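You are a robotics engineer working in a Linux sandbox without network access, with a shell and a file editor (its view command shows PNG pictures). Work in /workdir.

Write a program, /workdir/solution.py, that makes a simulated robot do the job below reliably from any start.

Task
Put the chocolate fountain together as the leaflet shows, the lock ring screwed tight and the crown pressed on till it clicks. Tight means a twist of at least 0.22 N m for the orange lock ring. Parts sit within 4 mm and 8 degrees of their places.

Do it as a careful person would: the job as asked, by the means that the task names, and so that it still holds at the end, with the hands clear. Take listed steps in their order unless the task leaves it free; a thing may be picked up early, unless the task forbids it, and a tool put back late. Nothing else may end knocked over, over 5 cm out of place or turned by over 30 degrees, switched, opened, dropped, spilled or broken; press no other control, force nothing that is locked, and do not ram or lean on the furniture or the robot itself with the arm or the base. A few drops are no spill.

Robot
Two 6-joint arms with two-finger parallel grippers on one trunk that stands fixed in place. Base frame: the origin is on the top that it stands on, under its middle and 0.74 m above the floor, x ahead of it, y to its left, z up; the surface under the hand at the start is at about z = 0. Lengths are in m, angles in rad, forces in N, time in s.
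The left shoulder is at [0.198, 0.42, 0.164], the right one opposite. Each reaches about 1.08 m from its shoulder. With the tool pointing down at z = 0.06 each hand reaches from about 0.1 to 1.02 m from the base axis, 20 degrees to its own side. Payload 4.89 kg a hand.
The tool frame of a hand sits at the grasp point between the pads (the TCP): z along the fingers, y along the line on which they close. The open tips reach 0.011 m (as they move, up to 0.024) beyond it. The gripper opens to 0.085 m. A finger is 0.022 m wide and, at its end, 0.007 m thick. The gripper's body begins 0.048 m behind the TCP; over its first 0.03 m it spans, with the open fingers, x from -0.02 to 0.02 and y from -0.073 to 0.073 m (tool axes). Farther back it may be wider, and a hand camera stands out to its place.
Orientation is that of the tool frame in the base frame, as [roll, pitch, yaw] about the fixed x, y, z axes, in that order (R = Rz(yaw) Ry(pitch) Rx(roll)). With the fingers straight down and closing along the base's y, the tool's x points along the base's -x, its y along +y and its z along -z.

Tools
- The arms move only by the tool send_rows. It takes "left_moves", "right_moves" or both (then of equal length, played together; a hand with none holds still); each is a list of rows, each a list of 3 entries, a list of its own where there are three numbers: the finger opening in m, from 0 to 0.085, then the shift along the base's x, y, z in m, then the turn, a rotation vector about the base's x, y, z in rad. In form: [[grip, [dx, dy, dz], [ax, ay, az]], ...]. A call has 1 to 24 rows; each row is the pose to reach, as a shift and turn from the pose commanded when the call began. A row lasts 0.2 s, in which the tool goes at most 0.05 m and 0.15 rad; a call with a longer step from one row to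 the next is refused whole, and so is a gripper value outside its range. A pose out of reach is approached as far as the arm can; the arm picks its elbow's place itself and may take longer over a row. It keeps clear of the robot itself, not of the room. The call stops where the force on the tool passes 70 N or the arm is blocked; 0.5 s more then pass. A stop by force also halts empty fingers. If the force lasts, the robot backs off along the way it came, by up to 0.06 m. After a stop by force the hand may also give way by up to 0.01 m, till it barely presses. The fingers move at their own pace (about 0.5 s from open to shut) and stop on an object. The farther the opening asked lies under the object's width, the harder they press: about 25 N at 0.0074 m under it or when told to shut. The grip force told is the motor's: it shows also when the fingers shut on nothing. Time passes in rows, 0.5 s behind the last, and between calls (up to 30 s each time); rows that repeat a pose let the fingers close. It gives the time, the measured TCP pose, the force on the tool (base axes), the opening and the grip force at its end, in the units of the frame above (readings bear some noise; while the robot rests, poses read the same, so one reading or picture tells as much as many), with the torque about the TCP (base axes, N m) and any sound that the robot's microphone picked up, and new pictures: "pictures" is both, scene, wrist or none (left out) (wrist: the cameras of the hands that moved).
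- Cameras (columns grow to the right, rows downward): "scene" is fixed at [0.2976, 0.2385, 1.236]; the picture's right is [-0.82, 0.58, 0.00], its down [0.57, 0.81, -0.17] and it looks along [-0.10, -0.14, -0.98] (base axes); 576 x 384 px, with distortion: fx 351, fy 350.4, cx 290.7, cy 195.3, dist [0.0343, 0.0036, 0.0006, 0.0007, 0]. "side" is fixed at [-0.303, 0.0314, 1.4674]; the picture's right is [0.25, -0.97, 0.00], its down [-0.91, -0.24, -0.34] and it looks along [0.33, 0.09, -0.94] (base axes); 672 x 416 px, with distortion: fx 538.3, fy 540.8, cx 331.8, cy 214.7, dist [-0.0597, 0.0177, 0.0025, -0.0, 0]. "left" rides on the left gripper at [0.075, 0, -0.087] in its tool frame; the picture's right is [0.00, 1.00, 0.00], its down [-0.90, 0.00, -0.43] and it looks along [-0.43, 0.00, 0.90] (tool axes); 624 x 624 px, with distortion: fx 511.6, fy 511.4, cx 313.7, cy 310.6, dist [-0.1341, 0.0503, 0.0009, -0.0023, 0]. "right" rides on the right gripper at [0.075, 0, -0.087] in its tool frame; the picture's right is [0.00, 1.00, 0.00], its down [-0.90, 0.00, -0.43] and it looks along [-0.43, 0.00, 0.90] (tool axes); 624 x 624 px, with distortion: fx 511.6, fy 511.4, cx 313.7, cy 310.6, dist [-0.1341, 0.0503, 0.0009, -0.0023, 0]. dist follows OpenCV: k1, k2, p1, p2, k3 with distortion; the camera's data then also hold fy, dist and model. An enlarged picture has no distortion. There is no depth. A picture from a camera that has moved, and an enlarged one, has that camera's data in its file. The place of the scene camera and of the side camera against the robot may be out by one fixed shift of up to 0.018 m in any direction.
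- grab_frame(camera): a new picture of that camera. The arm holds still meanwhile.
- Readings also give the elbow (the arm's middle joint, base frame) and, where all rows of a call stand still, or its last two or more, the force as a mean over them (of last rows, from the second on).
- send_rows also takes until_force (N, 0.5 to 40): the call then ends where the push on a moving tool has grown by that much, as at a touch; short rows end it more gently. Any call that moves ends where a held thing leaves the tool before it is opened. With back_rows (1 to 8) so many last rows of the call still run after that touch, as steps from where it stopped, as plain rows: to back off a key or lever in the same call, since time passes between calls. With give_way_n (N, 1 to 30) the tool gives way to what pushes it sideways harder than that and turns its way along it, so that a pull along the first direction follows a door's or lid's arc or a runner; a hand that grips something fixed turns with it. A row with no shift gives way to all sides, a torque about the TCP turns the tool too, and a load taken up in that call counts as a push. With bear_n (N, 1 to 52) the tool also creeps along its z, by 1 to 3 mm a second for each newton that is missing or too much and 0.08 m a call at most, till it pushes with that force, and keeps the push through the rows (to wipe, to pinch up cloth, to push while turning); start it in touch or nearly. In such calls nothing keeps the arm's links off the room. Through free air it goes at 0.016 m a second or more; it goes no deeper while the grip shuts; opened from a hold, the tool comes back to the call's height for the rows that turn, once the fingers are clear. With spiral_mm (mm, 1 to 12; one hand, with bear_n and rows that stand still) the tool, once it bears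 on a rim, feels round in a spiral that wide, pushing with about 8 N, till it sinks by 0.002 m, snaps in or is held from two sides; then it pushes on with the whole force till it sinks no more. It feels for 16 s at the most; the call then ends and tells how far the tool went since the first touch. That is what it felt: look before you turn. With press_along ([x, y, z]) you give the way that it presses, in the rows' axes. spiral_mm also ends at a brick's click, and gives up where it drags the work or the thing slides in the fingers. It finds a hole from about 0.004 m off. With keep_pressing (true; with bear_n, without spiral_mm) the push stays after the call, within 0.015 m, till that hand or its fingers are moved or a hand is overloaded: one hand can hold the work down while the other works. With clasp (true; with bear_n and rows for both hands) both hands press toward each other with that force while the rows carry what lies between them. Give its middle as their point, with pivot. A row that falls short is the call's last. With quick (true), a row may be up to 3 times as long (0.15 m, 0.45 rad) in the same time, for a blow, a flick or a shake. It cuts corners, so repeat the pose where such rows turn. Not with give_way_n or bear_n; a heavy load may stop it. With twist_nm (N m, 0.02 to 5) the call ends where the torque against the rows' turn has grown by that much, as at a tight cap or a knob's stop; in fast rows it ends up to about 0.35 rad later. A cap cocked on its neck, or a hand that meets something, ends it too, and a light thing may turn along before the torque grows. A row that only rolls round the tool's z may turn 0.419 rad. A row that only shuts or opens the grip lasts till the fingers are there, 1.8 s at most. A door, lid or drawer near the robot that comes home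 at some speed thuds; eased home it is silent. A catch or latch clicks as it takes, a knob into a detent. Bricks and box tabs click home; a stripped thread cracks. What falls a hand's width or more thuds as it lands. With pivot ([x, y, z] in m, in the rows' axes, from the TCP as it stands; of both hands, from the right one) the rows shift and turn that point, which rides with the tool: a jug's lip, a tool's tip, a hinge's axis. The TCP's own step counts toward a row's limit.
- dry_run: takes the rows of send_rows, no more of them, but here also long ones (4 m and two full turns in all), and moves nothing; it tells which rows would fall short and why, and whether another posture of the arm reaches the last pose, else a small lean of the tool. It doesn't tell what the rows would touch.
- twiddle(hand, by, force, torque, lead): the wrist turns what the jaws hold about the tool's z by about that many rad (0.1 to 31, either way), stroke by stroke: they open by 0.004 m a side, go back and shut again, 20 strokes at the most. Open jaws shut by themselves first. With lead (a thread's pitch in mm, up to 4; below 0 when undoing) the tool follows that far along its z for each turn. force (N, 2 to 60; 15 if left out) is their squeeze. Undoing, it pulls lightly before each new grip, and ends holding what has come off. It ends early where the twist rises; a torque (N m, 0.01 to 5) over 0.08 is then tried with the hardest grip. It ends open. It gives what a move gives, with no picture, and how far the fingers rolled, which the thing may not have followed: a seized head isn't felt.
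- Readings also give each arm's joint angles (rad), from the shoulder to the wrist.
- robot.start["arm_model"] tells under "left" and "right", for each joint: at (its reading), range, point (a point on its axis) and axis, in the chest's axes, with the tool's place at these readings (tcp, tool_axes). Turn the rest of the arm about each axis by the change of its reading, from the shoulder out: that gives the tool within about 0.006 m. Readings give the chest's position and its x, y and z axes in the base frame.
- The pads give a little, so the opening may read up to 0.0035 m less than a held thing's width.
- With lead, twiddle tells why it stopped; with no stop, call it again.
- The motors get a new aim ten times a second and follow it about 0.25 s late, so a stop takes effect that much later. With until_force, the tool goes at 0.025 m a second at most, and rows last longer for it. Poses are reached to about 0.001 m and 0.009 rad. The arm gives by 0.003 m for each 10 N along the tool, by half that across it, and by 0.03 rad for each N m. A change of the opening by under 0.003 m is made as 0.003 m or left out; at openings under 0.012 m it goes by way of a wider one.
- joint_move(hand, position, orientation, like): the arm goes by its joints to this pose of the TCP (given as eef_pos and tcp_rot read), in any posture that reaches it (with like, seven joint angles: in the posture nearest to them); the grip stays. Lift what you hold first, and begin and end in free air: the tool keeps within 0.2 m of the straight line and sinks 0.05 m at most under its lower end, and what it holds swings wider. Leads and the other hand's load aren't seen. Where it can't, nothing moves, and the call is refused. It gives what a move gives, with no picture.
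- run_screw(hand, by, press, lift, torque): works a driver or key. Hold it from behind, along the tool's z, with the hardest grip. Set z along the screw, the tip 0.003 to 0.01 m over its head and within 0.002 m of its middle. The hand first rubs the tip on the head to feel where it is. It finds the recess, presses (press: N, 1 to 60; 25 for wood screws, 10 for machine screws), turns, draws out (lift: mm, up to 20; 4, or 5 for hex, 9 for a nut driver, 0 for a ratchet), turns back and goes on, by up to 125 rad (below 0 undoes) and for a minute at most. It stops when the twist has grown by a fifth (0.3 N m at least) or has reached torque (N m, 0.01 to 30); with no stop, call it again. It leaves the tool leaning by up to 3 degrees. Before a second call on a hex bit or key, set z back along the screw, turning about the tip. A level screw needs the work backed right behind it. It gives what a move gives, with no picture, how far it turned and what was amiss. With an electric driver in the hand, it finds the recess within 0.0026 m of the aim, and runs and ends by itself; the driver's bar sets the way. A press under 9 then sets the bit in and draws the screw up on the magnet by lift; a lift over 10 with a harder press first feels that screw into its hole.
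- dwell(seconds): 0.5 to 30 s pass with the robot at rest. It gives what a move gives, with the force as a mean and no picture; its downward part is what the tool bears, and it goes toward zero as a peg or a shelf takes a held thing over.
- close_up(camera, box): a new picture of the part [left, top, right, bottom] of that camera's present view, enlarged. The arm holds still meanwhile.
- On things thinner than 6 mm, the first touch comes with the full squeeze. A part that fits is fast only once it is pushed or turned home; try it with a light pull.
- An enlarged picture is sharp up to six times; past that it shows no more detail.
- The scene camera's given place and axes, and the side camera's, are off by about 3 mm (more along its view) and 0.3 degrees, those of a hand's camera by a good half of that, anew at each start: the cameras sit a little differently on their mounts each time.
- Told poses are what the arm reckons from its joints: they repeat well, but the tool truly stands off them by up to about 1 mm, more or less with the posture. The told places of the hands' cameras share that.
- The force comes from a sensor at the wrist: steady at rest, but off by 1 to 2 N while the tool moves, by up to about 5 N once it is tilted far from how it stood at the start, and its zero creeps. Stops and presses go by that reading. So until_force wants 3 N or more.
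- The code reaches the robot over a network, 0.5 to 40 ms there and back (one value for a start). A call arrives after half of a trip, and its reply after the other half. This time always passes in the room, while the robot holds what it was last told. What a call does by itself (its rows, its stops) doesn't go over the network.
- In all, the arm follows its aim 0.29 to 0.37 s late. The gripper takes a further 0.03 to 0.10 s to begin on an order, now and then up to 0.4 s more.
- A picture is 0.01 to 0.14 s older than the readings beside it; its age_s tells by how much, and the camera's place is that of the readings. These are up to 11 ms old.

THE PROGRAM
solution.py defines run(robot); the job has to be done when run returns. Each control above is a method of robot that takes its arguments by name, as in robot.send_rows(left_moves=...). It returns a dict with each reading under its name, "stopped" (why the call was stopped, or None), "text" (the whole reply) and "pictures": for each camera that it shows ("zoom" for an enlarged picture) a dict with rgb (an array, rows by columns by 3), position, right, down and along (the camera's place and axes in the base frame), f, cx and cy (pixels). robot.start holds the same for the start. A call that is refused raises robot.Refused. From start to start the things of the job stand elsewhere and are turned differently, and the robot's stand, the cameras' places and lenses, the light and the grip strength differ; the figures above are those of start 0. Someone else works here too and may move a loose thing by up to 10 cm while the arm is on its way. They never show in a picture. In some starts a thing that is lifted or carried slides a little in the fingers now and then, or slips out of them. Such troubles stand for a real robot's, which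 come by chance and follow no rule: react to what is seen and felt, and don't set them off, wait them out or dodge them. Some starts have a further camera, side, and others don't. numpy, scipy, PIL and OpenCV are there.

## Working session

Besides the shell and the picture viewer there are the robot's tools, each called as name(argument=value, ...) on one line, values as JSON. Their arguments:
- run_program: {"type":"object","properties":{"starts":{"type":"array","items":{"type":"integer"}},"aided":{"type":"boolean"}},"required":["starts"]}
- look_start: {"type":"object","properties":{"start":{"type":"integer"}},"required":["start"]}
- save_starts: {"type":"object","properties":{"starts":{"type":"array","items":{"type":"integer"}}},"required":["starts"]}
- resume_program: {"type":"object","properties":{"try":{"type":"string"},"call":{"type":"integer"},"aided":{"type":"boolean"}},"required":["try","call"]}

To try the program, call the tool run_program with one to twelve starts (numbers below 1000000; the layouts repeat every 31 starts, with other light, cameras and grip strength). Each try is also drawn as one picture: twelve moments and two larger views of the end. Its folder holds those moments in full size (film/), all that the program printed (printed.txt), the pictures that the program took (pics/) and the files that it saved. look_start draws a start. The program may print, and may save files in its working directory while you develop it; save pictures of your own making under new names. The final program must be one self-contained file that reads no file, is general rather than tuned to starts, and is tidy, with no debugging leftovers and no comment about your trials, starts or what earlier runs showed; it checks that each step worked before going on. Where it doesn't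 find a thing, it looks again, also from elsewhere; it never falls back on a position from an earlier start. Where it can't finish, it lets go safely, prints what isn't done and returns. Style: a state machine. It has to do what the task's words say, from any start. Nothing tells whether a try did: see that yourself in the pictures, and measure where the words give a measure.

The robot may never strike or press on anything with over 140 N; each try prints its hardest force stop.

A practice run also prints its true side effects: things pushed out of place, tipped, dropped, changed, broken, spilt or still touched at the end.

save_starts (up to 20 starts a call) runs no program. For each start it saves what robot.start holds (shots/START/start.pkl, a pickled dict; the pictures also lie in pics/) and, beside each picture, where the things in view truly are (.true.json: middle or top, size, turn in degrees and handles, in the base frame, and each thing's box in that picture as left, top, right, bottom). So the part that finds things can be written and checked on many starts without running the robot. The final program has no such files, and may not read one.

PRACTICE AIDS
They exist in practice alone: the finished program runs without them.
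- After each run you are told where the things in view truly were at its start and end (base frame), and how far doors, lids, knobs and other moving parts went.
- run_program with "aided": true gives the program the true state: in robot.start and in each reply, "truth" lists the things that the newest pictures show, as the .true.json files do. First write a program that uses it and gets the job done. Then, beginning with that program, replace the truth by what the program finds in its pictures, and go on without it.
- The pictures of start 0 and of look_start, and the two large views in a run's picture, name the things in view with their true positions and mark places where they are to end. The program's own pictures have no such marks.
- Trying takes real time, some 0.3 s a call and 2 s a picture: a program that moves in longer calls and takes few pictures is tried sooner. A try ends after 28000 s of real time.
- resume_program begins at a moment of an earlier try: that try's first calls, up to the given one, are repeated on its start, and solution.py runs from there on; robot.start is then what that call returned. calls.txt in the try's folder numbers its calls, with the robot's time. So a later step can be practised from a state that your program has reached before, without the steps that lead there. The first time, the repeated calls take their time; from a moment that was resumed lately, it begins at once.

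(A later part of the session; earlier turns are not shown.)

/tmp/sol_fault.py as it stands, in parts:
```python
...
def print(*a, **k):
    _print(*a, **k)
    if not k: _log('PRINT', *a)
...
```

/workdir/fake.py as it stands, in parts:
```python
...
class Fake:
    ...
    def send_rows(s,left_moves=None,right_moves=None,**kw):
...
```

```bash
cd /workdir && for r in 006_start15 007_start15 008_start15 009_start15; do echo == $r; grep -v "^left_\|^right_\|^chest" runs/$r/printed.txt | cut -c1-230 | head -40; done | head -120
```

```text
== 006_start15
at t=6.9 p=[0.4217, 0.3879, 0.0296] rot=[-3.141, 0.0, -3.14] F=[0.1, 0.3, 1.1] M=[0.0, 0.04, 0.0] w=0.0703 gf=0.0 stop=None {"left joints allow a turn about the tool's z of": [2.618, -3.316]}
grip t=8.6 p=[0.4217, 0.3879, 0.0297] rot=[-3.141, 0.0, -3.14] F=[0.2, 0.6, 0.4] M=[-0.08, 0.0, 0.05] w=0.0479 gf=21.1 stop=None {"left joints allow a turn about the tool's z of": [2.618, -3.316]}
lift t=10.9 p=[0.4221, 0.3877, 0.2199] rot=[-3.141, 0.0, -3.14] F=[0.6, -1.0, -1.7] M=[0.15, 0.09, 0.0] w=0.0479 gf=21.0 stop=None {"left joints allow a turn about the tool's z of": [2.618, -3.316]}
   truth fountain basin [0.422, 0.387, 0.206] -176.0 0 [0.19, 0.221] {}
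above t=15.4 p=[0.2578, 0.0399, 0.1282] rot=[-3.141, 0.0, -3.14] F=[0.3, 0.5, -1.2] M=[-0.07, 0.06, 0.02] w=0.0473 gf=21.4 stop=None {"left joints allow a turn about the tool's z of": [3.84, -2.269]}
   truth fountain basin [0.258, 0.04, 0.112] -171.0 0 [0.097, 0.128] {}
STOP stopped in row 11 (left hand): the force on the tool changed by as much as was asked; the commanded pose now lies on the row's line, as far along as the tool got
down t=18.2 p=[0.2575, 0.0401, 0.0866] rot=[-3.141, 0.0, -3.14] F=[0.1, 0.0, -1.4] M=[0.0, 0.03, 0.04] w=0.0473 gf=20.9 stop=stopped in row 11 (left hand): the force on the tool changed by as much as was asked; the commanded pose 
   truth fountain base [0.258, 0.04, 0.046] 124.0 0 [0.0, 0.092] {}
   truth fountain basin [0.258, 0.04, 0.071] -171.0 0 [0.055, 0.086] {}
spiral t=32.4 p=[0.2586, 0.039, 0.0812] rot=[3.129, 0.006, 3.103] F=[0.6, -0.3, -1.3] M=[0.04, 0.09, 0.01] w=0.0473 gf=20.8 stop=stopped in row 3 (left hand): it sank and bears again, or is held from two sides; the commanded pose 
   truth fountain base [0.258, 0.04, 0.046] 124.0 0 [0.0, 0.092] {}
   truth fountain basin [0.258, 0.039, 0.071] -171.0 0 [0.055, 0.086] {}
   truth fountain base [0.258, 0.04, 0.046] 124.0 0 [0.0, 0.092] {}
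   truth fountain basin [0.258, 0.039, 0.071] -171.0 0 [0.055, 0.086] {}
at t=40.3 p=[0.4143, 0.1041, 0.0229] rot=[-3.139, -0.005, -3.138] F=[-0.4, -0.1, -0.2] M=[0.02, -0.05, 0.01] w=0.0749 gf=0.1 stop=None {"left joints allow a turn about the tool's z of": [3.491, -2.618]}
grip t=41.9 p=[0.4143, 0.1041, 0.0229] rot=[-3.139, -0.005, -3.138] F=[0.0, -0.3, 0.8] M=[0.03, 0.02, 0.03] w=0.0539 gf=20.6 stop=None {"left joints allow a turn about the tool's z of": [3.491, -2.618]}
lift t=44.2 p=[0.4139, 0.1041, 0.1995] rot=[-3.139, -0.005, -3.138] F=[0.1, -0.7, -0.8] M=[0.11, 0.04, -0.01] w=0.0539 gf=21.1 stop=None {"left joints allow a turn about the tool's z of": [3.491, -2.618]}
above t=47.5 p=[0.2584, 0.04, 0.1221] rot=[-3.139, -0.005, -3.138] F=[0.5, -0.6, 0.2] M=[0.09, 0.07, 0.02] w=0.0539 gf=20.9 stop=None {"left joints allow a turn about the tool's z of": [3.84, -2.269]}
   truth orange lock ring [0.258, 0.04, 0.106] 0.0 0 [0.099, 0.113] {}
STOP stopped in row 6 (left hand): the force on the tool changed by as much as was asked; the commanded pose now lies on the row's line, as far along as the tool got
down t=49.4 p=[0.2585, 0.0401, 0.1058] rot=[-3.141, -0.005, -3.138] F=[-0.2, -0.4, 1.5] M=[0.09, -0.05, 0.04] w=0.0539 gf=21.2 stop=stopped in row 6 (left hand): the force on the tool changed by as much as was asked; the commanded
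   truth fountain base [0.258, 0.04, 0.046] 124.0 0 [0.0, 0.092] {}
   truth orange lock ring [0.258, 0.04, 0.09] 0.0 0 [0.083, 0.097] {}
twid t=91.7 p=[0.2582, 0.04, 0.1008] rot=[-3.134, -0.004, 0.569] F=[-0.3, 0.2, 0.5] M=[-0.02, -0.01, -0.02] w=0.0679 gf=0.0 stop=None {'fingers rolled': 12.008, 'strokes': 5}
   truth fountain base [0.258, 0.04, 0.046] 124.0 0 [0.0, 0.092] {}
   truth fountain basin [0.258, 0.039, 0.071] -171.0 0 [0.055, 0.086] {}
   truth orange lock ring [0.258, 0.04, 0.084] 33.0 0 [0.077, 0.091] {}
twid t=106.0 p=[0.2578, 0.0404, 0.1011] rot=[-3.127, -0.004, 0.82] F=[0.4, -1.0, 0.2] M=[0.13, 0.06, 0.0] w=0.0675 gf=0.0 stop=the twist at the wrist rose to the torque asked for {'fingers rolled': 0.593, 'strokes': 2}
   truth fountain base [0.257, 0.04, 0.046] 124.0 0 [0.0, 0.092] {}
   truth fountain basin [0.258, 0.04, 0.071] -171.0 0 [0.055, 0.086] {}
   truth orange lock ring [0.257, 0.04, 0.084] -8.0 0 [0.077, 0.091] {}
 [0.13, 0.06, 0.0]
fingers rolled: 0.593
strokes: 2
stopped: the twist at the wrist rose to the torque asked for
== 007_start15
[0.775, 0.007, 0.0, 2.239, 2.241, 1.576, -1.798]
grip t=99.9 p=[0.2583, 0.0402, 0.1006] rot=[3.136, 0.002, -2.847] F=[0.1, 0.3, 1.3] M=[0.22, 0.08, -0.02] w=0.0536 gf=20.6 stop=None {"left joints allow a turn about the tool's z of": [4.014, -1.92]}
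0.24 -2.897 [0.41, 0.08, 0.01] [0.2, -1.9, 0.1]  []
0.18 -2.962 [-0.02, 0.04, 0.03] [-0.1, 0.5, 2.1] [26.0, -171.0, 124.0] []
0.12 -3.02 [-0.13, 0.13, 0.07] [-0.1, 0.6, 0.9]  []
0.06 -3.08 [0.1, 0.04, 0.02] [-0.3, -0.9, 0.1] [19.0, -171.0, 124.0] []
0.0 3.14 [0.14, 0.08, 0.02] [0.9, -0.9, 0.9]  []
-0.06 3.084 [0.1, 0.01, 0.01] [0.0, -0.8, 0.3] [12.0, -171.0, 124.0] []
-0.12 3.023 [0.1, 0.05, -0.01] [0.1, -1.0, 0.6]  []
-0.18 2.96 [0.17, 0.06, 0.02] [0.6, -0.9, 1.2] [5.0, -171.0, 124.0] []
-0.24 2.897 [0.03, 0.06, -0.01] [0.6, -0.3, 1.0]  []
-0.3 2.841 [0.17, -0.04, 0.09] [-0.3, 0.4, 2.5] [-2.0, -171.0, 124.0] []
-0.36 2.784 [-0.21, 0.2, 0.38] [0.0, -0.5, 1.0]  []
-0.42 2.735 [0.19, -0.11, 0.29] [-0.4, -1.1, 0.8] [-8.0, -171.0, 124.0] []
-0.48 2.671 [-0.02, 0.12, 0.41] [0.1, -0.3, 1.0]  []
-0.54 2.611 [0.19, -0.08, 0.35] [-0.6, -0.4, 1.8] [-8.0, -171.0, 124.0] []
-0.6 2.55 [-0.1, 0.17, 0.27] [0.0, -0.7, 1.0]  []
-0.66 2.48 [-0.14, 0.11, 0.11] [-0.1, -0.7, 1.2] [-8.0, -171.0, 124.0] []
-0.72 2.43 [0.37, -0.17, 0.2] [-0.3, -0.7, 1.1]  []
-0.78 2.377 [0.23, -0.24, 0.54] [-1.2, -1.1, 1.3] [-9.0, -171.0, 124.0] []
-0.84 2.314 [0.02, -0.05, 0.57] [-0.8, -0.4, 1.1]  []
-0.9 2.253 [0.14, -0.01, 0.45] [-0.1, -0.5, 0.7] [-11.0, -171.0, 124.0] []
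-0.96 2.187 [0.02, 0.21, 0.24] [0.1, -1.6, 0.7]  []
-1.02 2.127 [-0.13, 0.31, 0.17] [0.9, -0.5, 0.6] [-11.0, -171.0, 124.0] []
-1.08 2.065 [0.13, -0.01, 0.23] [0.1, -1.4, 0.8]  []
-1.14 2.006 [0.16, 0.1, -0.24] [-0.2, -1.5, 0.3] [-11.0, -171.0, 124.0] []
-1.2 1.956 [0.22, -0.39, 0.27] [-1.8, 0.0, 1.2]  []
-1.26 1.891 [0.03, 0.13, 0.52] [1.2, -0.9, 0.7] [-11.0, -171.0, 124.0] []
== 008_start15
at t=118.4 p=[0.4997, -0.1858, 0.162] rot=[-3.14, 0.0, -3.142] F=[-0.1, 0.0, 0.0] M=[0.01, -0.02, 0.02] w=0.0347 gf=0.0 stop=None {"right joints allow a turn about the tool's z of": [2.793, -3.142]}
grip t=120.1 p=[0.4997, -0.1858, 0.1621] rot=[-3.14, 0.0, -3.142] F=[-0.2, -0.6, 0.3] M=[0.09, -0.03, 0.02] w=0.0101 gf=20.2 stop=None {"right joints allow a turn about the tool's z of": [2.793, -3.142]}
lift t=122.6 p=[0.4998, -0.1854, 0.2203] rot=[-3.14, 0.0, -3.142] F=[-0.1, -0.3, -0.5] M=[0.04, -0.02, 0.0] w=0.0101 gf=20.7 stop=None {"right joints allow a turn about the tool's z of": [2.793, -3.142]}
lift t=124.5 p=[0.4994, -0.1857, 0.32] rot=[-3.14, 0.0, -3.142] F=[-0.2, 0.2, -0.7] M=[-0.01, -0.05, 0.0] w=0.0101 gf=20.9 stop=None {"right joints allow a turn about the tool's z of": [2.793, -3.142]}
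   truth white auger [0.499, -0.186, 0.239] -90.0 0 [0.164, 0.315] {}
   truth drying block [0.5, -0.15, 0.015] -90.0 0 [0.0, 0.03] {}
above t=128.6 p=[0.258, 0.04, 0.2602] rot=[-3.14, 0.0, -3.142] F=[0.5, -0.1, -0.3] M=[0.01, 0.05, 0.02] w=0.0101 gf=20.4 stop=None {"right joints allow a turn about the tool's z of": [2.094, -3.84]}
   truth white auger [0.258, 0.04, 0.18] -90.0 0 [0.104, 0.255] {}
STOP stopped in row 12 (right hand): the force on the tool changed by as much as was asked; the commanded pose now lies on the row's line, as far along as the tool got
down t=131.5 p=[0.2583, 0.0403, 0.214] rot=[-3.142, 0.002, -3.142] F=[0.6, 0.3, 0.8] M=[0.06, -0.01, 0.03] w=0.0101 gf=20.5 stop=stopped in row 12 (right hand): the force on the tool changed by as much as was asked; the commanded 
   truth white auger [0.258, 0.04, 0.134] -90.0 0 [0.058, 0.209] {}
   truth white auger [0.257, 0.04, 0.134] -90.0 0 [0.058, 0.209] {}
at t=139.9 p=[0.4046, -0.0222, 0.1352] rot=[-3.141, 0.002, -3.142] F=[0.4, -0.8, 0.2] M=[0.11, 0.06, 0.02] w=0.0497 gf=0.0 stop=None {"right joints allow a turn about the tool's z of": [2.443, -3.665]}
grip t=141.8 p=[0.4045, -0.0221, 0.1354] rot=[3.14, 0.002, -3.142] F=[-0.5, 0.1, 0.7] M=[0.09, -0.04, 0.01] w=0.0234 gf=21.1 stop=None {"right joints allow a turn about the tool's z of": [2.443, -3.665]}
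STOP stopped in row 5 (right hand): the held thing left the tool; the commanded pose is now the measured one
lift t=143.2 p=[0.4042, -0.0226, 0.299] rot=[3.14, 0.002, -3.142] F=[0.2, -0.9, -0.7] M=[0.12, 0.03, -0.01] w=0.0095 gf=0.0 stop=stopped in row 5 (right hand): the held thing left the tool; the commanded pose is now the measured o
   truth fountain column [0.405, -0.022, 0.071] 81.0 0 [0.0, 0.142] {}
above t=145.5 p=[0.2576, 0.0397, 0.3699] rot=[-3.141, 0.0, -3.142] F=[0.7, -0.8, -0.7] M=[0.12, 0.08, 0.0] w=0.0095 gf=0.0 stop=None {"right joints allow a turn about the tool's z of": [2.094, -3.84]}
   truth fountain column [0.405, -0.022, 0.071] 81.0 0 [0.0, 0.142] {}
STOP stopped in row 8 (right hand): the force on the tool changed by as much as was asked; the commanded pose now lies on the row's line, as far along as the tool got
down t=153.2 p=[0.2575, 0.0402, 0.2206] rot=[-3.141, 0.0, -3.142] F=[0.5, 0.0, -0.5] M=[0.03, 0.08, 0.0] w=0.0101 gf=0.5 stop=stopped in row 8 (right hand): the force on the tool changed by as much as was asked; the commanded pose
   truth white auger [0.258, 0.04, 0.138] -90.0 0 [0.062, 0.213] {}
   truth fountain column [0.405, -0.022, 0.071] 81.0 0 [0.0, 0.142] {}
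70.90180659294128
== 009_start15
grip t=141.5 p=[0.4046, -0.0223, 0.1355] rot=[3.14, 0.002, 3.142] F=[-0.5, 0.4, 1.3] M=[0.06, -0.07, 0.02] w=0.0234 gf=21.3 stop=None {}
lift t=146.2 p=[0.4043, -0.0225, 0.3697] rot=[3.142, 0.002, 3.142] F=[-0.1, -0.4, -1.7] M=[0.06, -0.03, 0.0] w=0.0234 gf=20.2 stop=None {}
   truth fountain column [0.405, -0.022, 0.305] 76.0 0 [0.234, 0.377] {}
above t=148.3 p=[0.257, 0.0393, 0.3697] rot=[3.142, 0.002, 3.142] F=[0.5, -0.2, -2.4] M=[0.04, 0.06, 0.01] w=0.0234 gf=20.2 stop=None {}
   truth fountain column [0.258, 0.04, 0.305] 76.0 0 [0.234, 0.376] {}
down t=155.9 p=[0.2576, 0.0402, 0.2068] rot=[3.142, 0.002, 3.142] F=[-0.6, 0.2, -1.6] M=[-0.01, -0.1, 0.01] w=0.0234 gf=20.6 stop=stopped in row 22 (right hand): the force on the tool changed by as much as {}
   truth white auger [0.257, 0.04, 0.134] -105.0 0 [0.058, 0.209] {}
   truth fountain column [0.258, 0.04, 0.143] 77.0 0 [0.072, 0.214] {}
   truth fountain column [0.258, 0.04, 0.143] 77.0 0 [0.072, 0.214] {}
at t=164.5 p=[0.3279, -0.1855, 0.0467] rot=[3.14, -0.002, -3.141] F=[0.0, -0.4, 0.3] M=[0.06, -0.02, 0.03] w=0.0703 gf=0.0 stop=None {}
grip t=166.1 p=[0.3279, -0.1854, 0.0468] rot=[3.14, -0.002, -3.141] F=[0.4, 0.4, -0.1] M=[0.01, 0.01, 0.04] w=0.0455 gf=20.9 stop=None {}
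lift t=170.1 p=[0.3272, -0.1856, 0.3] rot=[3.14, -0.002, -3.141] F=[-0.1, -0.2, -1.8] M=[0.04, -0.03, 0.01] w=0.0455 gf=20.5 stop=None {}
   truth large tier [0.257, 0.04, 0.227] -98.0 0 [0.208, 0.245] {}
down t=178.1 p=[0.2576, 0.0394, 0.1658] rot=[3.14, -0.002, -3.141] F=[0.7, -0.1, 1.5] M=[0.04, 0.03, 0.01] w=0.0455 gf=20.4 stop=stopped in row 13 (right hand): the force on the tool changed by as much as {}
   truth large tier [0.257, 0.039, 0.137] -98.0 0 [0.119, 0.155] {}
open t=179.8 p=[0.2575, 0.0394, 0.1658] rot=[3.14, -0.002, -3.141] F=[0.2, -0.1, 0.2] M=[0.02, 0.02, 0.01] w=0.0598 gf=0.0 stop=None {}
   truth large tier [0.258, 0.04, 0.121] -101.0 0 [0.102, 0.139] {}
at t=188.0 p=[0.3387, -0.3823, 0.0427] rot=[3.138, -0.002, 3.141] F=[-0.3, -0.1, 0.0] M=[0.02, -0.05, 0.03] w=0.07 gf=0.1 stop=None {}
grip t=189.9 p=[0.3387, -0.3822, 0.0427] rot=[3.138, -0.002, 3.141] F=[-0.5, 0.0, 0.0] M=[0.01, -0.08, 0.02] w=0.0 gf=17.3 stop=None {}
lift t=193.9 p=[0.3387, -0.3827, 0.3003] rot=[3.14, 0.0, 3.141] F=[0.1, 0.0, -0.5] M=[0.02, 0.0, 0.0] w=0.0 gf=16.9 stop=None {}
   truth medium tier [0.391, -0.411, 0.017] 159.0 0 [0.0, 0.033] {}
down t=199.9 p=[0.2572, 0.0394, 0.2379] rot=[-3.14, -0.002, 3.141] F=[0.0, 0.3, 1.2] M=[-0.06, 0.02, 0.01] w=0.0 gf=11.2 stop=stopped in row 4 (right hand): the force on the tool changed by as much as  {}
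   truth medium tier [0.391, -0.411, 0.017] 159.0 0 [0.0, 0.033] {}
open t=202.0 p=[0.2572, 0.0394, 0.2377] rot=[-3.14, -0.002, 3.141] F=[0.5, 0.5, 0.1] M=[-0.05, 0.07, 0.02] w=0.0598 gf=0.1 stop=None {}
   truth medium tier [0.391, -0.411, 0.017] 159.0 0 [0.0, 0.033] {}
at t=209.1 p=[0.1134, -0.1729, 0.0401] rot=[-3.142, -0.002, -3.142] F=[0.1, 0.3, -0.4] M=[-0.05, -0.01, 0.02] w=0.07 gf=0.2 stop=None {}
grip t=210.8 p=[0.1134, -0.1729, 0.0401] rot=[-3.14, -0.002, -3.142] F=[-0.6, 0.4, 0.0] M=[-0.07, -0.1, 0.04] w=0.0336 gf=21.1 stop=None {}
lift t=214.7 p=[0.1137, -0.1726, 0.2996] rot=[-3.14, -0.002, -3.142] F=[-0.3, -0.2, -1.1] M=[0.03, -0.05, 0.01] w=0.0336 gf=20.7 stop=None {}
```

```bash
cd /workdir && cat > solution.py <<'E'
import numpy as np
def run(robot):
    s=robot.start
    h='left' if abs(s['left_eef_pos'][2]-0.105)<0.01 else 'right'
    Z=[0,0,0]
    def rows(r,**k): return robot.send_rows(**{h+'_moves':r},**k)
    def rel(g):
        o=rows([[g,Z,Z]],pictures='wrist');t={t['name']:t.get('yaw') for t in o['truth']}
        return f"base {t.get('fountain base')} ring {t.get('orange lock ring')} rel {(t['fountain base']-t['orange lock ring'])%360}"
    print(rel(0.078))
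    o=robot.twiddle(hand=h,by=11.9,force=25,torque=0.05,lead=3.0);print('run down',o['fingers rolled'],o['stopped'],rel(0.066))
    for tq in (0.05,0.1,0.15,0.22,0.28,0.35):
        o=robot.twiddle(hand=h,by=2,force=25,torque=tq,lead=3.0);print(tq,o['fingers rolled'],o['strokes'],o['time'],(o['stopped'] or '')[:45],rel(0.066))
    rows([[0.0,Z,Z]]*3)
    for bear in (5,10):
      for k in range(3):
        M=[];F=[]
        for i in range(8):
            o=rows([[0.0,Z,[0,0,-0.01]]],bear_n=bear);M.append(o[h+'_moment'][2]);F.append(o[h+'_ft_force'])
        print('bear',bear,'Mz',np.mean(M).round(2),np.std(M).round(2),'F',np.mean(F,0).round(1),'z',o[h+'_eef_pos'][2],o.get('heard'),rel(0.0))
    rows([[0.07,Z,Z]]*3)
E
```

```text
(no output)
```

resume_program(try="032_start25", call=65, aided=true)

```text
start 25: the program ran to its end; ended at 365 s after 71 calls; force stops 0; side effects: none; picture: runs/034_start25/film.png
truly, at the start (base frame, m): fountain base middle [0.31, 0.128, 0.046], turned 80.0 degrees; fountain basin middle [0.288, 0.344, 0.016], turned -166.0 degrees; white auger middle [0.507, -0.035, 0.082], turned -63.0 degrees; fountain column middle [0.474, -0.114, 0.071], turned 3.0 degrees; large tier middle [0.234, -0.104, 0.018], turned 5.0 degrees; medium tier middle [0.372, -0.325, 0.017], turned 67.0 degrees; small tier middle [0.105, -0.256, 0.015], turned -155.0 degrees; orange lock ring middle [0.133, 0.231, 0.007], turned 7.0 degrees; purple crown middle [0.514, 0.442, 0.012], turned 59.0 degrees; drying block middle [0.49, -0.003, 0.015], turned -63.0 degrees; leaflet middle [0.708, 0.058, 0.133], turned -90.0 degrees; milk pan middle [0.68, -0.41, 0.049], turned -90.0 degrees
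truly, at the end (base frame, m): fountain base middle [0.307, 0.129, 0.046], turned 79.0 degrees; fountain basin middle [0.307, 0.129, 0.071], turned 148.0 degrees; white auger middle [0.507, -0.035, 0.082], turned -63.0 degrees; fountain column middle [0.474, -0.114, 0.071], turned 3.0 degrees; large tier middle [0.234, -0.104, 0.018], turned 5.0 degrees; medium tier middle [0.372, -0.325, 0.017], turned 67.0 degrees; small tier middle [0.105, -0.256, 0.015], turned -155.0 degrees; orange lock ring middle [0.307, 0.129, 0.084], turned -6.0 degrees; purple crown middle [0.514, 0.442, 0.012], turned 59.0 degrees; drying block middle [0.49, -0.003, 0.015], turned -63.0 degrees; leaflet middle [0.708, 0.058, 0.133], turned -90.0 degrees
base 80.0 ring 8.0 rel 72.0
run down 11.903 None base 80.0 ring 44.0 rel 36.0
0.05 0.663 2 249.4 the twist at the wrist rose to the torque ask base 80.0 ring 5.0 rel 75.0
0.1 0.017 2 262.2 the twist at the wrist rose to the torque ask base 80.0 ring 5.0 rel 75.0
0.15 0.017 2 275.1 the twist at the wrist rose to the torque ask base 80.0 ring 3.0 rel 77.0
0.22 0.0 2 288.2 the twist at the wrist rose to the torque ask base 80.0 ring 3.0 rel 77.0
0.28 0.0 2 300.9 the twist at the wrist rose to the torque ask base 80.0 ring 1.0 rel 79.0
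0.35 0.0 2 313.7 the twist at the wrist rose to the torque ask base 80.0 ring 0.0 rel 80.0
bear 5 Mz 0.55 0.14 F [-2.  -0.4  4.9] z 0.1032 None base 80.0 ring -2.0 rel 82.0
bear 5 Mz 0.77 0.07 F [-1.9 -1.1  5.2] z 0.1029 None base 80.0 ring -5.0 rel 85.0
bear 5 Mz 0.81 0.07 F [-1.3 -1.3  3.9] z 0.1022 None base 79.0 ring -6.0 rel 85.0
bear 10 Mz 0.63 0.04 F [-2.4 -0.6  9.7] z 0.101 None base 79.0 ring -6.0 rel 85.0
bear 10 Mz 0.52 0.04 F [-2.7 -0.6  9.9] z 0.1002 None base 79.0 ring -6.0 rel 85.0
bear 10 Mz 0.34 0.08 F [-2.7  0.1  9.5] z 0.0992 None base 79.0 ring -6.0 rel 85.0
```

```bash
cd /workdir && cat runs/034_start25/printed.txt
```

```text
base 80.0 ring 8.0 rel 72.0
run down 11.903 None base 80.0 ring 44.0 rel 36.0
0.05 0.663 2 249.4 the twist at the wrist rose to the torque ask base 80.0 ring 5.0 rel 75.0
0.1 0.017 2 262.2 the twist at the wrist rose to the torque ask base 80.0 ring 5.0 rel 75.0
0.15 0.017 2 275.1 the twist at the wrist rose to the torque ask base 80.0 ring 3.0 rel 77.0
0.22 0.0 2 288.2 the twist at the wrist rose to the torque ask base 80.0 ring 3.0 rel 77.0
0.28 0.0 2 300.9 the twist at the wrist rose to the torque ask base 80.0 ring 1.0 rel 79.0
0.35 0.0 2 313.7 the twist at the wrist rose to the torque ask base 80.0 ring 0.0 rel 80.0
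bear 5 Mz 0.55 0.14 F [-2.  -0.4  4.9] z 0.1032 None base 80.0 ring -2.0 rel 82.0
bear 5 Mz 0.77 0.07 F [-1.9 -1.1  5.2] z 0.1029 None base 80.0 ring -5.0 rel 85.0
bear 5 Mz 0.81 0.07 F [-1.3 -1.3  3.9] z 0.1022 None base 79.0 ring -6.0 rel 85.0
bear 10 Mz 0.63 0.04 F [-2.4 -0.6  9.7] z 0.101 None base 79.0 ring -6.0 rel 85.0
bear 10 Mz 0.52 0.04 F [-2.7 -0.6  9.9] z 0.1002 None base 79.0 ring -6.0 rel 85.0
bear 10 Mz 0.34 0.08 F [-2.7  0.1  9.5] z 0.0992 None base 79.0 ring -6.0 rel 85.0
```

```bash
cd /workdir && grep -il crack runs/*/log.txt | wc -l; cat > solution.py <<'E'
import numpy as np
def run(robot):
    s=robot.start
    h='left' if abs(s['left_eef_pos'][2]-0.105)<0.01 else 'right'
    Z=[0,0,0]
    def rows(r,**k): return robot.send_rows(**{h+'_moves':r},**k)
    def rel(g):
        o=rows([[g,Z,Z]],pictures='wrist');t={t['name']:t.get('yaw') for t in o['truth']}
        return f"base {t.get('fountain base')} ring {t.get('orange lock ring')} rel {(t['fountain base']-t['orange lock ring'])%360}"
    print(rel(0.078))
    o=robot.twiddle(hand=h,by=20,force=15,torque=0.06,lead=3.0);print('run down',o['time'],o['fingers rolled'],o['strokes'],o['stopped'],o[h+'_eef_pos'],o[h+'_joint angles'][-1],rel(0.066))
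    zero=o[h+'_moment'][2];o=rows([[0.0,Z,Z]]*2);print('zero',zero,'grip',o[h+'_grip_force'],o[h+'_moment'][2])
    M=[]
    for i in range(30):
        o=rows([[0.0,Z,[0,0,-0.02]]],bear_n=5);M.append(round(o[h+'_moment'][2]-zero,2))
        if len(M)>2 and min(M[-3:])>0.35: break
    print(M,o['time'],o[h+'_ft_force'],o[h+'_eef_pos'],o['stopped'])
    o=rows([[0.07,Z,Z]]*2);print(o[h+'_moment'],o[h+'_eef_pos'],rel(0.07))
E
for r in 029_start628 029_start631 029_start638 029_start641 031_start28 032_start17; do echo $r $(grep twiddle runs/$r/calls.txt); done
```

```text
0
029_start628 76 292.1 s twiddle
029_start631 77 278.5 s twiddle
029_start638 100 324.6 s twiddle
029_start641 65 241.2 s twiddle
031_start28 67 231.5 s twiddle
032_start17 68 248.5 s twiddle
```

resume_program(try="032_start25", call=65, aided=true)

```text
start 25: the program ran to its end; ended at 256 s after 14 calls; force stops 0; side effects: none; picture: runs/035_start25/film.png
truly, at the start (base frame, m): fountain base middle [0.31, 0.128, 0.046], turned 80.0 degrees; fountain basin middle [0.288, 0.344, 0.016], turned -166.0 degrees; white auger middle [0.507, -0.035, 0.082], turned -63.0 degrees; fountain column middle [0.474, -0.114, 0.071], turned 3.0 degrees; large tier middle [0.234, -0.104, 0.018], turned 5.0 degrees; medium tier middle [0.372, -0.325, 0.017], turned 67.0 degrees; small tier middle [0.105, -0.256, 0.015], turned -155.0 degrees; orange lock ring middle [0.133, 0.231, 0.007], turned 7.0 degrees; purple crown middle [0.514, 0.442, 0.012], turned 59.0 degrees; drying block middle [0.49, -0.003, 0.015], turned -63.0 degrees; leaflet middle [0.708, 0.058, 0.133], turned -90.0 degrees; milk pan middle [0.68, -0.41, 0.049], turned -90.0 degrees
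truly, at the end (base frame, m): fountain base middle [0.309, 0.128, 0.046], turned 80.0 degrees; fountain basin middle [0.31, 0.128, 0.071], turned 148.0 degrees; white auger middle [0.507, -0.035, 0.082], turned -63.0 degrees; fountain column middle [0.474, -0.114, 0.071], turned 3.0 degrees; large tier middle [0.234, -0.104, 0.018], turned 5.0 degrees; medium tier middle [0.372, -0.325, 0.017], turned 67.0 degrees; small tier middle [0.105, -0.256, 0.015], turned -155.0 degrees; orange lock ring middle [0.309, 0.128, 0.084], turned -3.0 degrees; purple crown middle [0.514, 0.442, 0.012], turned 59.0 degrees; drying block middle [0.49, -0.003, 0.015], turned -63.0 degrees; leaflet middle [0.708, 0.058, 0.133], turned -90.0 degrees
base 80.0 ring 8.0 rel 72.0
run down 243.9 12.06 7 the twist at the wrist rose to the torque asked for [0.3097, 0.1279, 0.1012] -0.021 base 80.0 ring 5.0 rel 75.0
zero 0.0 grip 32.0 0.07
[0.06, 0.2, 0.39, 0.2, 0.1, 0.63, 0.49, 0.61] 253.6 [-1.8, 0.9, 5.2] [0.3094, 0.1279, 0.101] None
[0.16, -0.04, 0.0] [0.3095, 0.1279, 0.1009] base 80.0 ring -3.0 rel 83.0
```

resume_program(try="032_start6", call=64, aided=true)

```text
start 6: the program ran to its end; ended at 256 s after 10 calls; force stops 0; side effects: none; picture: runs/036_start6/film.png
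truly, at the start (base frame, m): fountain base middle [0.355, 0.194, 0.046], turned -103.0 degrees; fountain basin middle [0.355, 0.503, 0.016], turned -137.0 degrees; white auger middle [0.465, -0.087, 0.082], turned -106.0 degrees; fountain column middle [0.49, -0.196, 0.071], turned -129.0 degrees; large tier middle [0.252, -0.013, 0.018], turned -62.0 degrees; medium tier middle [0.368, -0.231, 0.017], turned 168.0 degrees; small tier middle [0.126, -0.228, 0.015], turned -8.0 degrees; orange lock ring middle [0.129, 0.248, 0.007], turned 166.0 degrees; purple crown middle [0.491, 0.339, 0.012], turned -6.0 degrees; leaflet middle [0.657, 0.029, 0.133], turned -96.0 degrees; drying block middle [0.475, -0.052, 0.015], turned -106.0 degrees; milk pan middle [0.68, -0.41, 0.049], turned -90.0 degrees
truly, at the end (base frame, m): fountain base middle [0.355, 0.194, 0.046], turned -103.0 degrees; fountain basin middle [0.354, 0.194, 0.071], turned 162.0 degrees; white auger middle [0.465, -0.087, 0.082], turned -106.0 degrees; fountain column middle [0.49, -0.196, 0.071], turned -129.0 degrees; large tier middle [0.252, -0.013, 0.018], turned -62.0 degrees; medium tier middle [0.368, -0.231, 0.017], turned 168.0 degrees; small tier middle [0.126, -0.228, 0.015], turned -8.0 degrees; orange lock ring middle [0.355, 0.194, 0.084], turned 169.0 degrees; purple crown middle [0.491, 0.339, 0.012], turned -6.0 degrees; drying block middle [0.475, -0.052, 0.015], turned -106.0 degrees; leaflet middle [0.657, 0.029, 0.133], turned -96.0 degrees
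base -103.0 ring 177.0 rel 80.0
run down 247.6 12.06 7 the twist at the wrist rose to the torque asked for [0.354, 0.1937, 0.0986] -0.052 base -103.0 ring 172.0 rel 85.0
zero 0.0 grip 22.5 0.06
[0.03, 0.43, 0.39, 0.51] 253.2 [-1.3, 0.0, 5.2] [0.354, 0.1938, 0.0986] None
[-0.01, -0.02, 0.02] [0.354, 0.1938, 0.0985] base -103.0 ring 169.0 rel 88.0
```

resume_program(try="029_start640", call=62, aided=true)

```text
start 640: the program ran to its end; ended at 262 s after 17 calls; force stops 0; side effects: none; picture: runs/037_start640/film.png
truly, at the start (base frame, m): fountain base middle [0.298, 0.054, 0.046], turned -37.0 degrees; fountain basin middle [0.276, 0.299, 0.016], turned 164.0 degrees; white auger middle [0.491, -0.076, 0.082], turned -85.0 degrees; fountain column middle [0.427, -0.191, 0.071], turned -57.0 degrees; large tier middle [0.276, -0.148, 0.018], turned -77.0 degrees; medium tier middle [0.399, -0.348, 0.017], turned 10.0 degrees; small tier middle [0.197, -0.291, 0.015], turned -85.0 degrees; orange lock ring middle [0.382, 0.502, 0.007], turned -43.0 degrees; purple crown middle [0.519, 0.205, 0.012], turned -148.0 degrees; leaflet middle [0.671, -0.078, 0.133], turned -96.0 degrees; drying block middle [0.487, -0.04, 0.015], turned -85.0 degrees; milk pan middle [0.68, -0.51, 0.049], turned -90.0 degrees
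truly, at the end (base frame, m): fountain base middle [0.296, 0.055, 0.046], turned -46.0 degrees; fountain basin middle [0.297, 0.056, 0.071], turned 109.0 degrees; white auger middle [0.491, -0.076, 0.082], turned -85.0 degrees; fountain column middle [0.427, -0.191, 0.071], turned -57.0 degrees; large tier middle [0.276, -0.148, 0.018], turned -77.0 degrees; medium tier middle [0.399, -0.348, 0.017], turned 10.0 degrees; small tier middle [0.197, -0.291, 0.015], turned -85.0 degrees; orange lock ring middle [0.296, 0.055, 0.084], turned -140.0 degrees; purple crown middle [0.519, 0.205, 0.012], turned -148.0 degrees; drying block middle [0.487, -0.04, 0.015], turned -85.0 degrees; leaflet middle [0.671, -0.078, 0.133], turned -96.0 degrees
base -37.0 ring -118.0 rel 81.0
run down 247.3 12.409 7 the twist at the wrist rose to the torque asked for [0.2973, 0.0552, 0.0999] -0.223 base -42.0 ring -132.0 rel 90.0
zero 0.0 grip 43.8 -0.42
[0.03, 0.35, 0.55, 0.58, 0.28, 0.74, 0.98, 0.18, 0.62, 0.7, 0.5] 259.4 [2.4, -2.0, 0.0] [0.2967, 0.0549, 0.0986] None
[0.03, -0.06, 0.0] [0.2967, 0.0548, 0.0983] base -46.0 ring -140.0 rel 94.0
```

```bash
cd /workdir && ls && cat build.sh && grep -n "def turn_ring" -A 90 src/80_assembly.py
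```

```text
__pycache__
allT.pkl
build.sh
data
det.pkl
dev.py
dev_drop.py
dev_fault.py
dev_flag.py
dev_log.py
dev_noise.py
dev_probe.py
dev_probe2.py
dev_survey.py
dev_views.py
ed.py
edges.py
ex1.py
ex2.py
ex3.py
ex4.py
ex5.py
ex6.py
fake.py
kin0.py
l2.sh
lay0.png
lay1.png
layouts.py
lg.sh
m.png
m2.png
meas.py
mont.py
pics
plan_m.txt
pr.sh
runs
shots
show.py
show_truth.py
snap
solution.py
src
start0
stats.py
t_aug.py
t_aug2.py
t_aug3.py
t_bundle.py
t_c.py
t_d.py
t_det.py
t_detplot.py
t_e.py
t_fake.py
t_false.py
t_fit.py
t_g.py
t_hold.py
t_house.py
t_leaf.py
t_lean.py
t_loc.py
t_m2.py
t_mast.py
t_plan.py
t_prof.py
t_reach.py
t_self.py
t_surv.py
xlib.py
#!/bin/bash
# build.sh [extra files...] : src/*.py + extras -> solution.py
cd /workdir; cat src/*.py "$@" > solution.py; python3 -m pyflakes solution.py 2>/dev/null; python3 -c "import ast;ast.parse(open('solution.py').read())"; wc -l solution.py
236:    def turn_ring(self, way, torque):
237-        """Screw the lock ring down (way 1) or up (way -1). Tells why the turning ended."""
238-        shop = self.shop
239-        grip = Grip.standing(RING, 0.0)
240-        self.upright_over_fountain(THREAD_START + grip.tool.p[2], grip.opening)
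241-        arm = self.arm
242-        ring = measure_fitted(shop, shop.look(arm), RING)
243-        if not ring.confirms:
244-            raise Setback("it is not on the neck")
245-        tool = Pose(shop.places[BASE].p + (ring.pose.p[2] + grip.tool.p[2]) * UP, tool_axes(arm.yaw))
246-        arm.move([tool.raised(0.02)], 0.4)
247-        if arm.feel(tool, 0.02, 6):
248-            raise Setback("the fingers do not get down round it")
249-        arm.reply = self.robot.twiddle(hand=arm.name, by=20 * way, force=25, torque=torque, lead=THREAD_PITCH_MM * way)
250-        stopped = arm.reply["stopped"] or "no stop was felt"
251-        self.let_go(RING.mouth)
252-        return stopped
253-
254-    def tighten(self):
255-        """Screw the lock ring down till the twist has risen to the wanted torque."""
256-        torque = TIGHT[self.jams["thread"] > 1]
257-        stopped = self.turn_ring(1, torque)
258-        if "rose to the torque asked for" not in stopped:
259-            self.jams["thread"] += 1
260-            raise Setback(f"it is not tight: {stopped}")
261-        self.secured = f"screwed tight with {torque} N m"
262-        return self.inspect
263-
264-    def loosen(self):
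265-        """Back off a ring that has gone tight above its seat, to start it anew."""
266-        self.note("it is tight above its seat")
267-        self.turn_ring(-1, 2 * TIGHT[0])
268-        self.secured = None
269-        return self.inspect
270-
271-    def press(self):
272-        """Push the crown with the fingertips on its rim, till it clicks or is felt to be home already."""
273-        opening = 2 * (CROWN.solid.radius - 4.5 * MM)
274-        height = CROWN.seat + CROWN.solid.height + fingertip(opening)
275-        self.upright_over_fountain(height, opening)
276-        arm = self.arm
277-        sight_fountain(self.shop, self.shop.look(arm), LEAFLET_ORDER)
278-        tool = Pose(self.shop.places[BASE].p + height * UP, tool_axes(arm.yaw))
279-        arm.move([tool.raised(0.015)], 0.3)
280-        arm.sounds = ""
281-        home = any(arm.feel(tool.raised(-depth), 0.008, HOME_PUSH) or "snap" in arm.sounds for depth in (0.004, 0.02))
282-        arm.move([tool.raised(0.06)], 0.4)
283-        if not home:
284-            raise Setback("it was not under the fingertips")
285-        self.secured = "clicked home" if "snap" in arm.sounds else f"pushed home with {HOME_PUSH} N"
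286-        return self.inspect
287-
288-    def inspect(self):
289-        """See from the side whether the part sits in its place."""
290-        shop, part = self.shop, self.part
291-        astray = None
292-        for view in side_views(shop, self.arm, part):
293-            match = measure_fitted(shop, view, part)
294-            if not match.confirms:
295-                continue
296-            rise = match.pose.p[2] - part.seat
297-            if part is RING and not self.secured and match.pose.p[2] < THREAD_START + 0.003:
298-                return self.tighten
299-            if part is CROWN and not self.secured and match.pose.lean < 0.2:
300-                return self.press
301-            if abs(rise) < 0.0035 and match.pose.lean < (0.125 if part is AUGER else 0.08):
302-                print(f"{part.name}: {self.secured or 'fitted'}, {rise / MM:+.1f} mm from its seat, "
303-                      f"leaning by {np.degrees(match.pose.lean):.1f} degrees")
304-                if part is AUGER:
305-                    self.auger_lean = flat(match.pose.axis) * part.solid.height
306-                shop.fitted.append(part)
307-                self.secured = self.last_seen = None
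308-                return self.choose
309-            astray = match.pose
310-        if astray is None:
311-            self.note("it is not on the fountain")
312-            return self.search
313-        if part is RING and self.secured:
314-            return self.loosen
315-        shop.places[part], self.secured = astray, None
316-        raise Setback("it does not sit in its place")
317-
318-    # Setbacks and endings
319-
320-    def search(self):
321-        """Look for a part that is missing, first round where it was last."""
322-        table = self.shop.table
323-        near = length(table.points - flat(self.last_seen.p)) < 0.14 + self.part.solid.radius
324-        Search(self.shop).run(near + 0.02 * table.work_area, least=1)
325-        return self.choose
326-
```

```bash
cd /workdir && tail -60 solution.py; cat src/00_head.py; wc -l src/*
```

```text
import numpy as np
def run(robot):
    s=robot.start
    h='left' if abs(s['left_eef_pos'][2]-0.105)<0.01 else 'right'
    Z=[0,0,0]
    def rows(r,**k): return robot.send_rows(**{h+'_moves':r},**k)
    def rel(g):
        o=rows([[g,Z,Z]],pictures='wrist');t={t['name']:t.get('yaw') for t in o['truth']}
        return f"base {t.get('fountain base')} ring {t.get('orange lock ring')} rel {(t['fountain base']-t['orange lock ring'])%360}"
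    print(rel(0.078))
    o=robot.twiddle(hand=h,by=20,force=15,torque=0.06,lead=3.0);print('run down',o['time'],o['fingers rolled'],o['strokes'],o['stopped'],o[h+'_eef_pos'],o[h+'_joint angles'][-1],rel(0.066))
    zero=o[h+'_moment'][2];o=rows([[0.0,Z,Z]]*2);print('zero',zero,'grip',o[h+'_grip_force'],o[h+'_moment'][2])
    M=[]
    for i in range(30):
        o=rows([[0.0,Z,[0,0,-0.02]]],bear_n=5);M.append(round(o[h+'_moment'][2]-zero,2))
        if len(M)>2 and min(M[-3:])>0.35: break
    print(M,o['time'],o[h+'_ft_force'],o[h+'_eef_pos'],o['stopped'])
    o=rows([[0.07,Z,Z]]*2);print(o[h+'_moment'],o[h+'_eef_pos'],rel(0.07))
"""Puts the chocolate fountain together as its leaflet shows.

The hand cameras find the parts and measure them by fitting their outlines. A model of both arms and of the
room chooses grips and paths. Force, sound and a further look check each step. The job itself is the state
machine `Assembly` at the end of this file. Lengths are in m and angles in rad, unless marked as mm.
"""
from collections import Counter
from contextlib import suppress
from copy import copy
from dataclasses import dataclass, field, replace
from functools import cached_property
from itertools import islice, zip_longest

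import cv2
import numpy as np
from scipy.spatial.transform import Rotation, Slerp

MM = 0.001
UP = np.array([0.0, 0.0, 1.0])


# ---------------------------------------------------------------------------------------------------- geometry

def length(v):
    return np.linalg.norm(v, axis=-1)


def unit(v):
    return v / np.maximum(length(v), 1e-12)[..., None]


def dot(a, b):
    return np.sum(a * b, axis=-1)


def flat(v):
    """A point or a direction without its height."""
    return np.array([v[0], v[1], 0.0])


def turn(rotvec):
    return Rotation.from_rotvec(rotvec).as_matrix()


def rotvec_of(matrix):
    return Rotation.from_matrix(matrix).as_rotvec()


def circle(count):
    """Unit vectors spread evenly round the z axis."""
    angle = 2 * np.pi * (np.arange(count) + 0.5) / count
    return np.stack([np.cos(angle), np.sin(angle), 0 * angle], axis=1)


def square(reach, pitch):
    """A level grid of points round the origin."""
    steps = np.arange(pitch / 2 - reach, reach, pitch)
    return np.array([(x, y, 0.0) for x in steps for y in steps])


def segment_distance(points, starts, ends):
    """Distances (..., points, segments) from points (..., points, 3) to segments (..., segments, 3)."""
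    run = (ends - starts)[..., None, :, :]
    offset = points[..., :, None, :] - starts[..., None, :, :]
    share = np.clip(dot(offset, run) / (dot(run, run) + 1e-12), 0, 1)
    return length(offset - share[..., None] * run)


@dataclass(frozen=True, eq=False)
class Pose:
    """A place p with axes R (as columns)."""
    p: np.ndarray
    R: np.ndarray = field(default_factory=lambda: np.eye(3))

    @staticmethod
    def along(p, axis):
        """The pose at p whose z lies along the axis."""
        hinge = np.cross(UP, axis)
        angle = np.arctan2(length(hinge), axis[2])
        return Pose(np.array(p, float), turn(angle * (unit(hinge) if length(hinge) > 1e-9 else np.eye(3)[0])))

    @property
    def axis(self):
        return self.R[:, 2]

    @property
    def lean(self):
        return float(np.arccos(np.clip(self.R[2, 2], -1, 1)))

    @property
    def stands(self):
        return self.lean < 0.7

    @property
    def lies(self):
        return 0.7 <= self.lean < 2.6

    def angle_to(self, other):
        return length(rotvec_of(other.R @ self.R.T))

    def outward(self, local):
        return self.p + np.asarray(local) @ self.R.T

    def inward(self, points):
        return (np.asarray(points) - self.p) @ self.R

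    def carry(self, local):
        """Where a pose given in this one's axes is."""
        return Pose(self.outward(local.p), self.R @ local.R)

    def relate(self, other):
        """Another pose in this one's axes."""
        return Pose(self.inward(other.p), self.R.T @ other.R)

    @property
    def inverse(self):
        return Pose(-self.p @ self.R, self.R.T)

    def shifted(self, shift):
        return Pose(self.p + shift, self.R)

    def raised(self, height):
        return self.shifted(height * UP)


ORIGIN = Pose(np.zeros(3))


def tool_axes(yaw, tilt=0.0):
    """Fingers down, the camera trailing behind the heading. A negative tilt brings it over the fingertips."""
    return turn(yaw * UP) @ turn([0.0, -tilt, 0.0]) @ np.diag([-1.0, 1.0, -1.0])
   131 src/00_head.py
   208 src/10_parts.py
   280 src/15_vision.py
   140 src/20_robot_model.py
   154 src/30_room.py
   213 src/40_arm.py
   245 src/50_table.py
   114 src/55_search.py
   286 src/60_grips.py
   117 src/70_measure.py
   375 src/80_assembly.py
  2263 total
```

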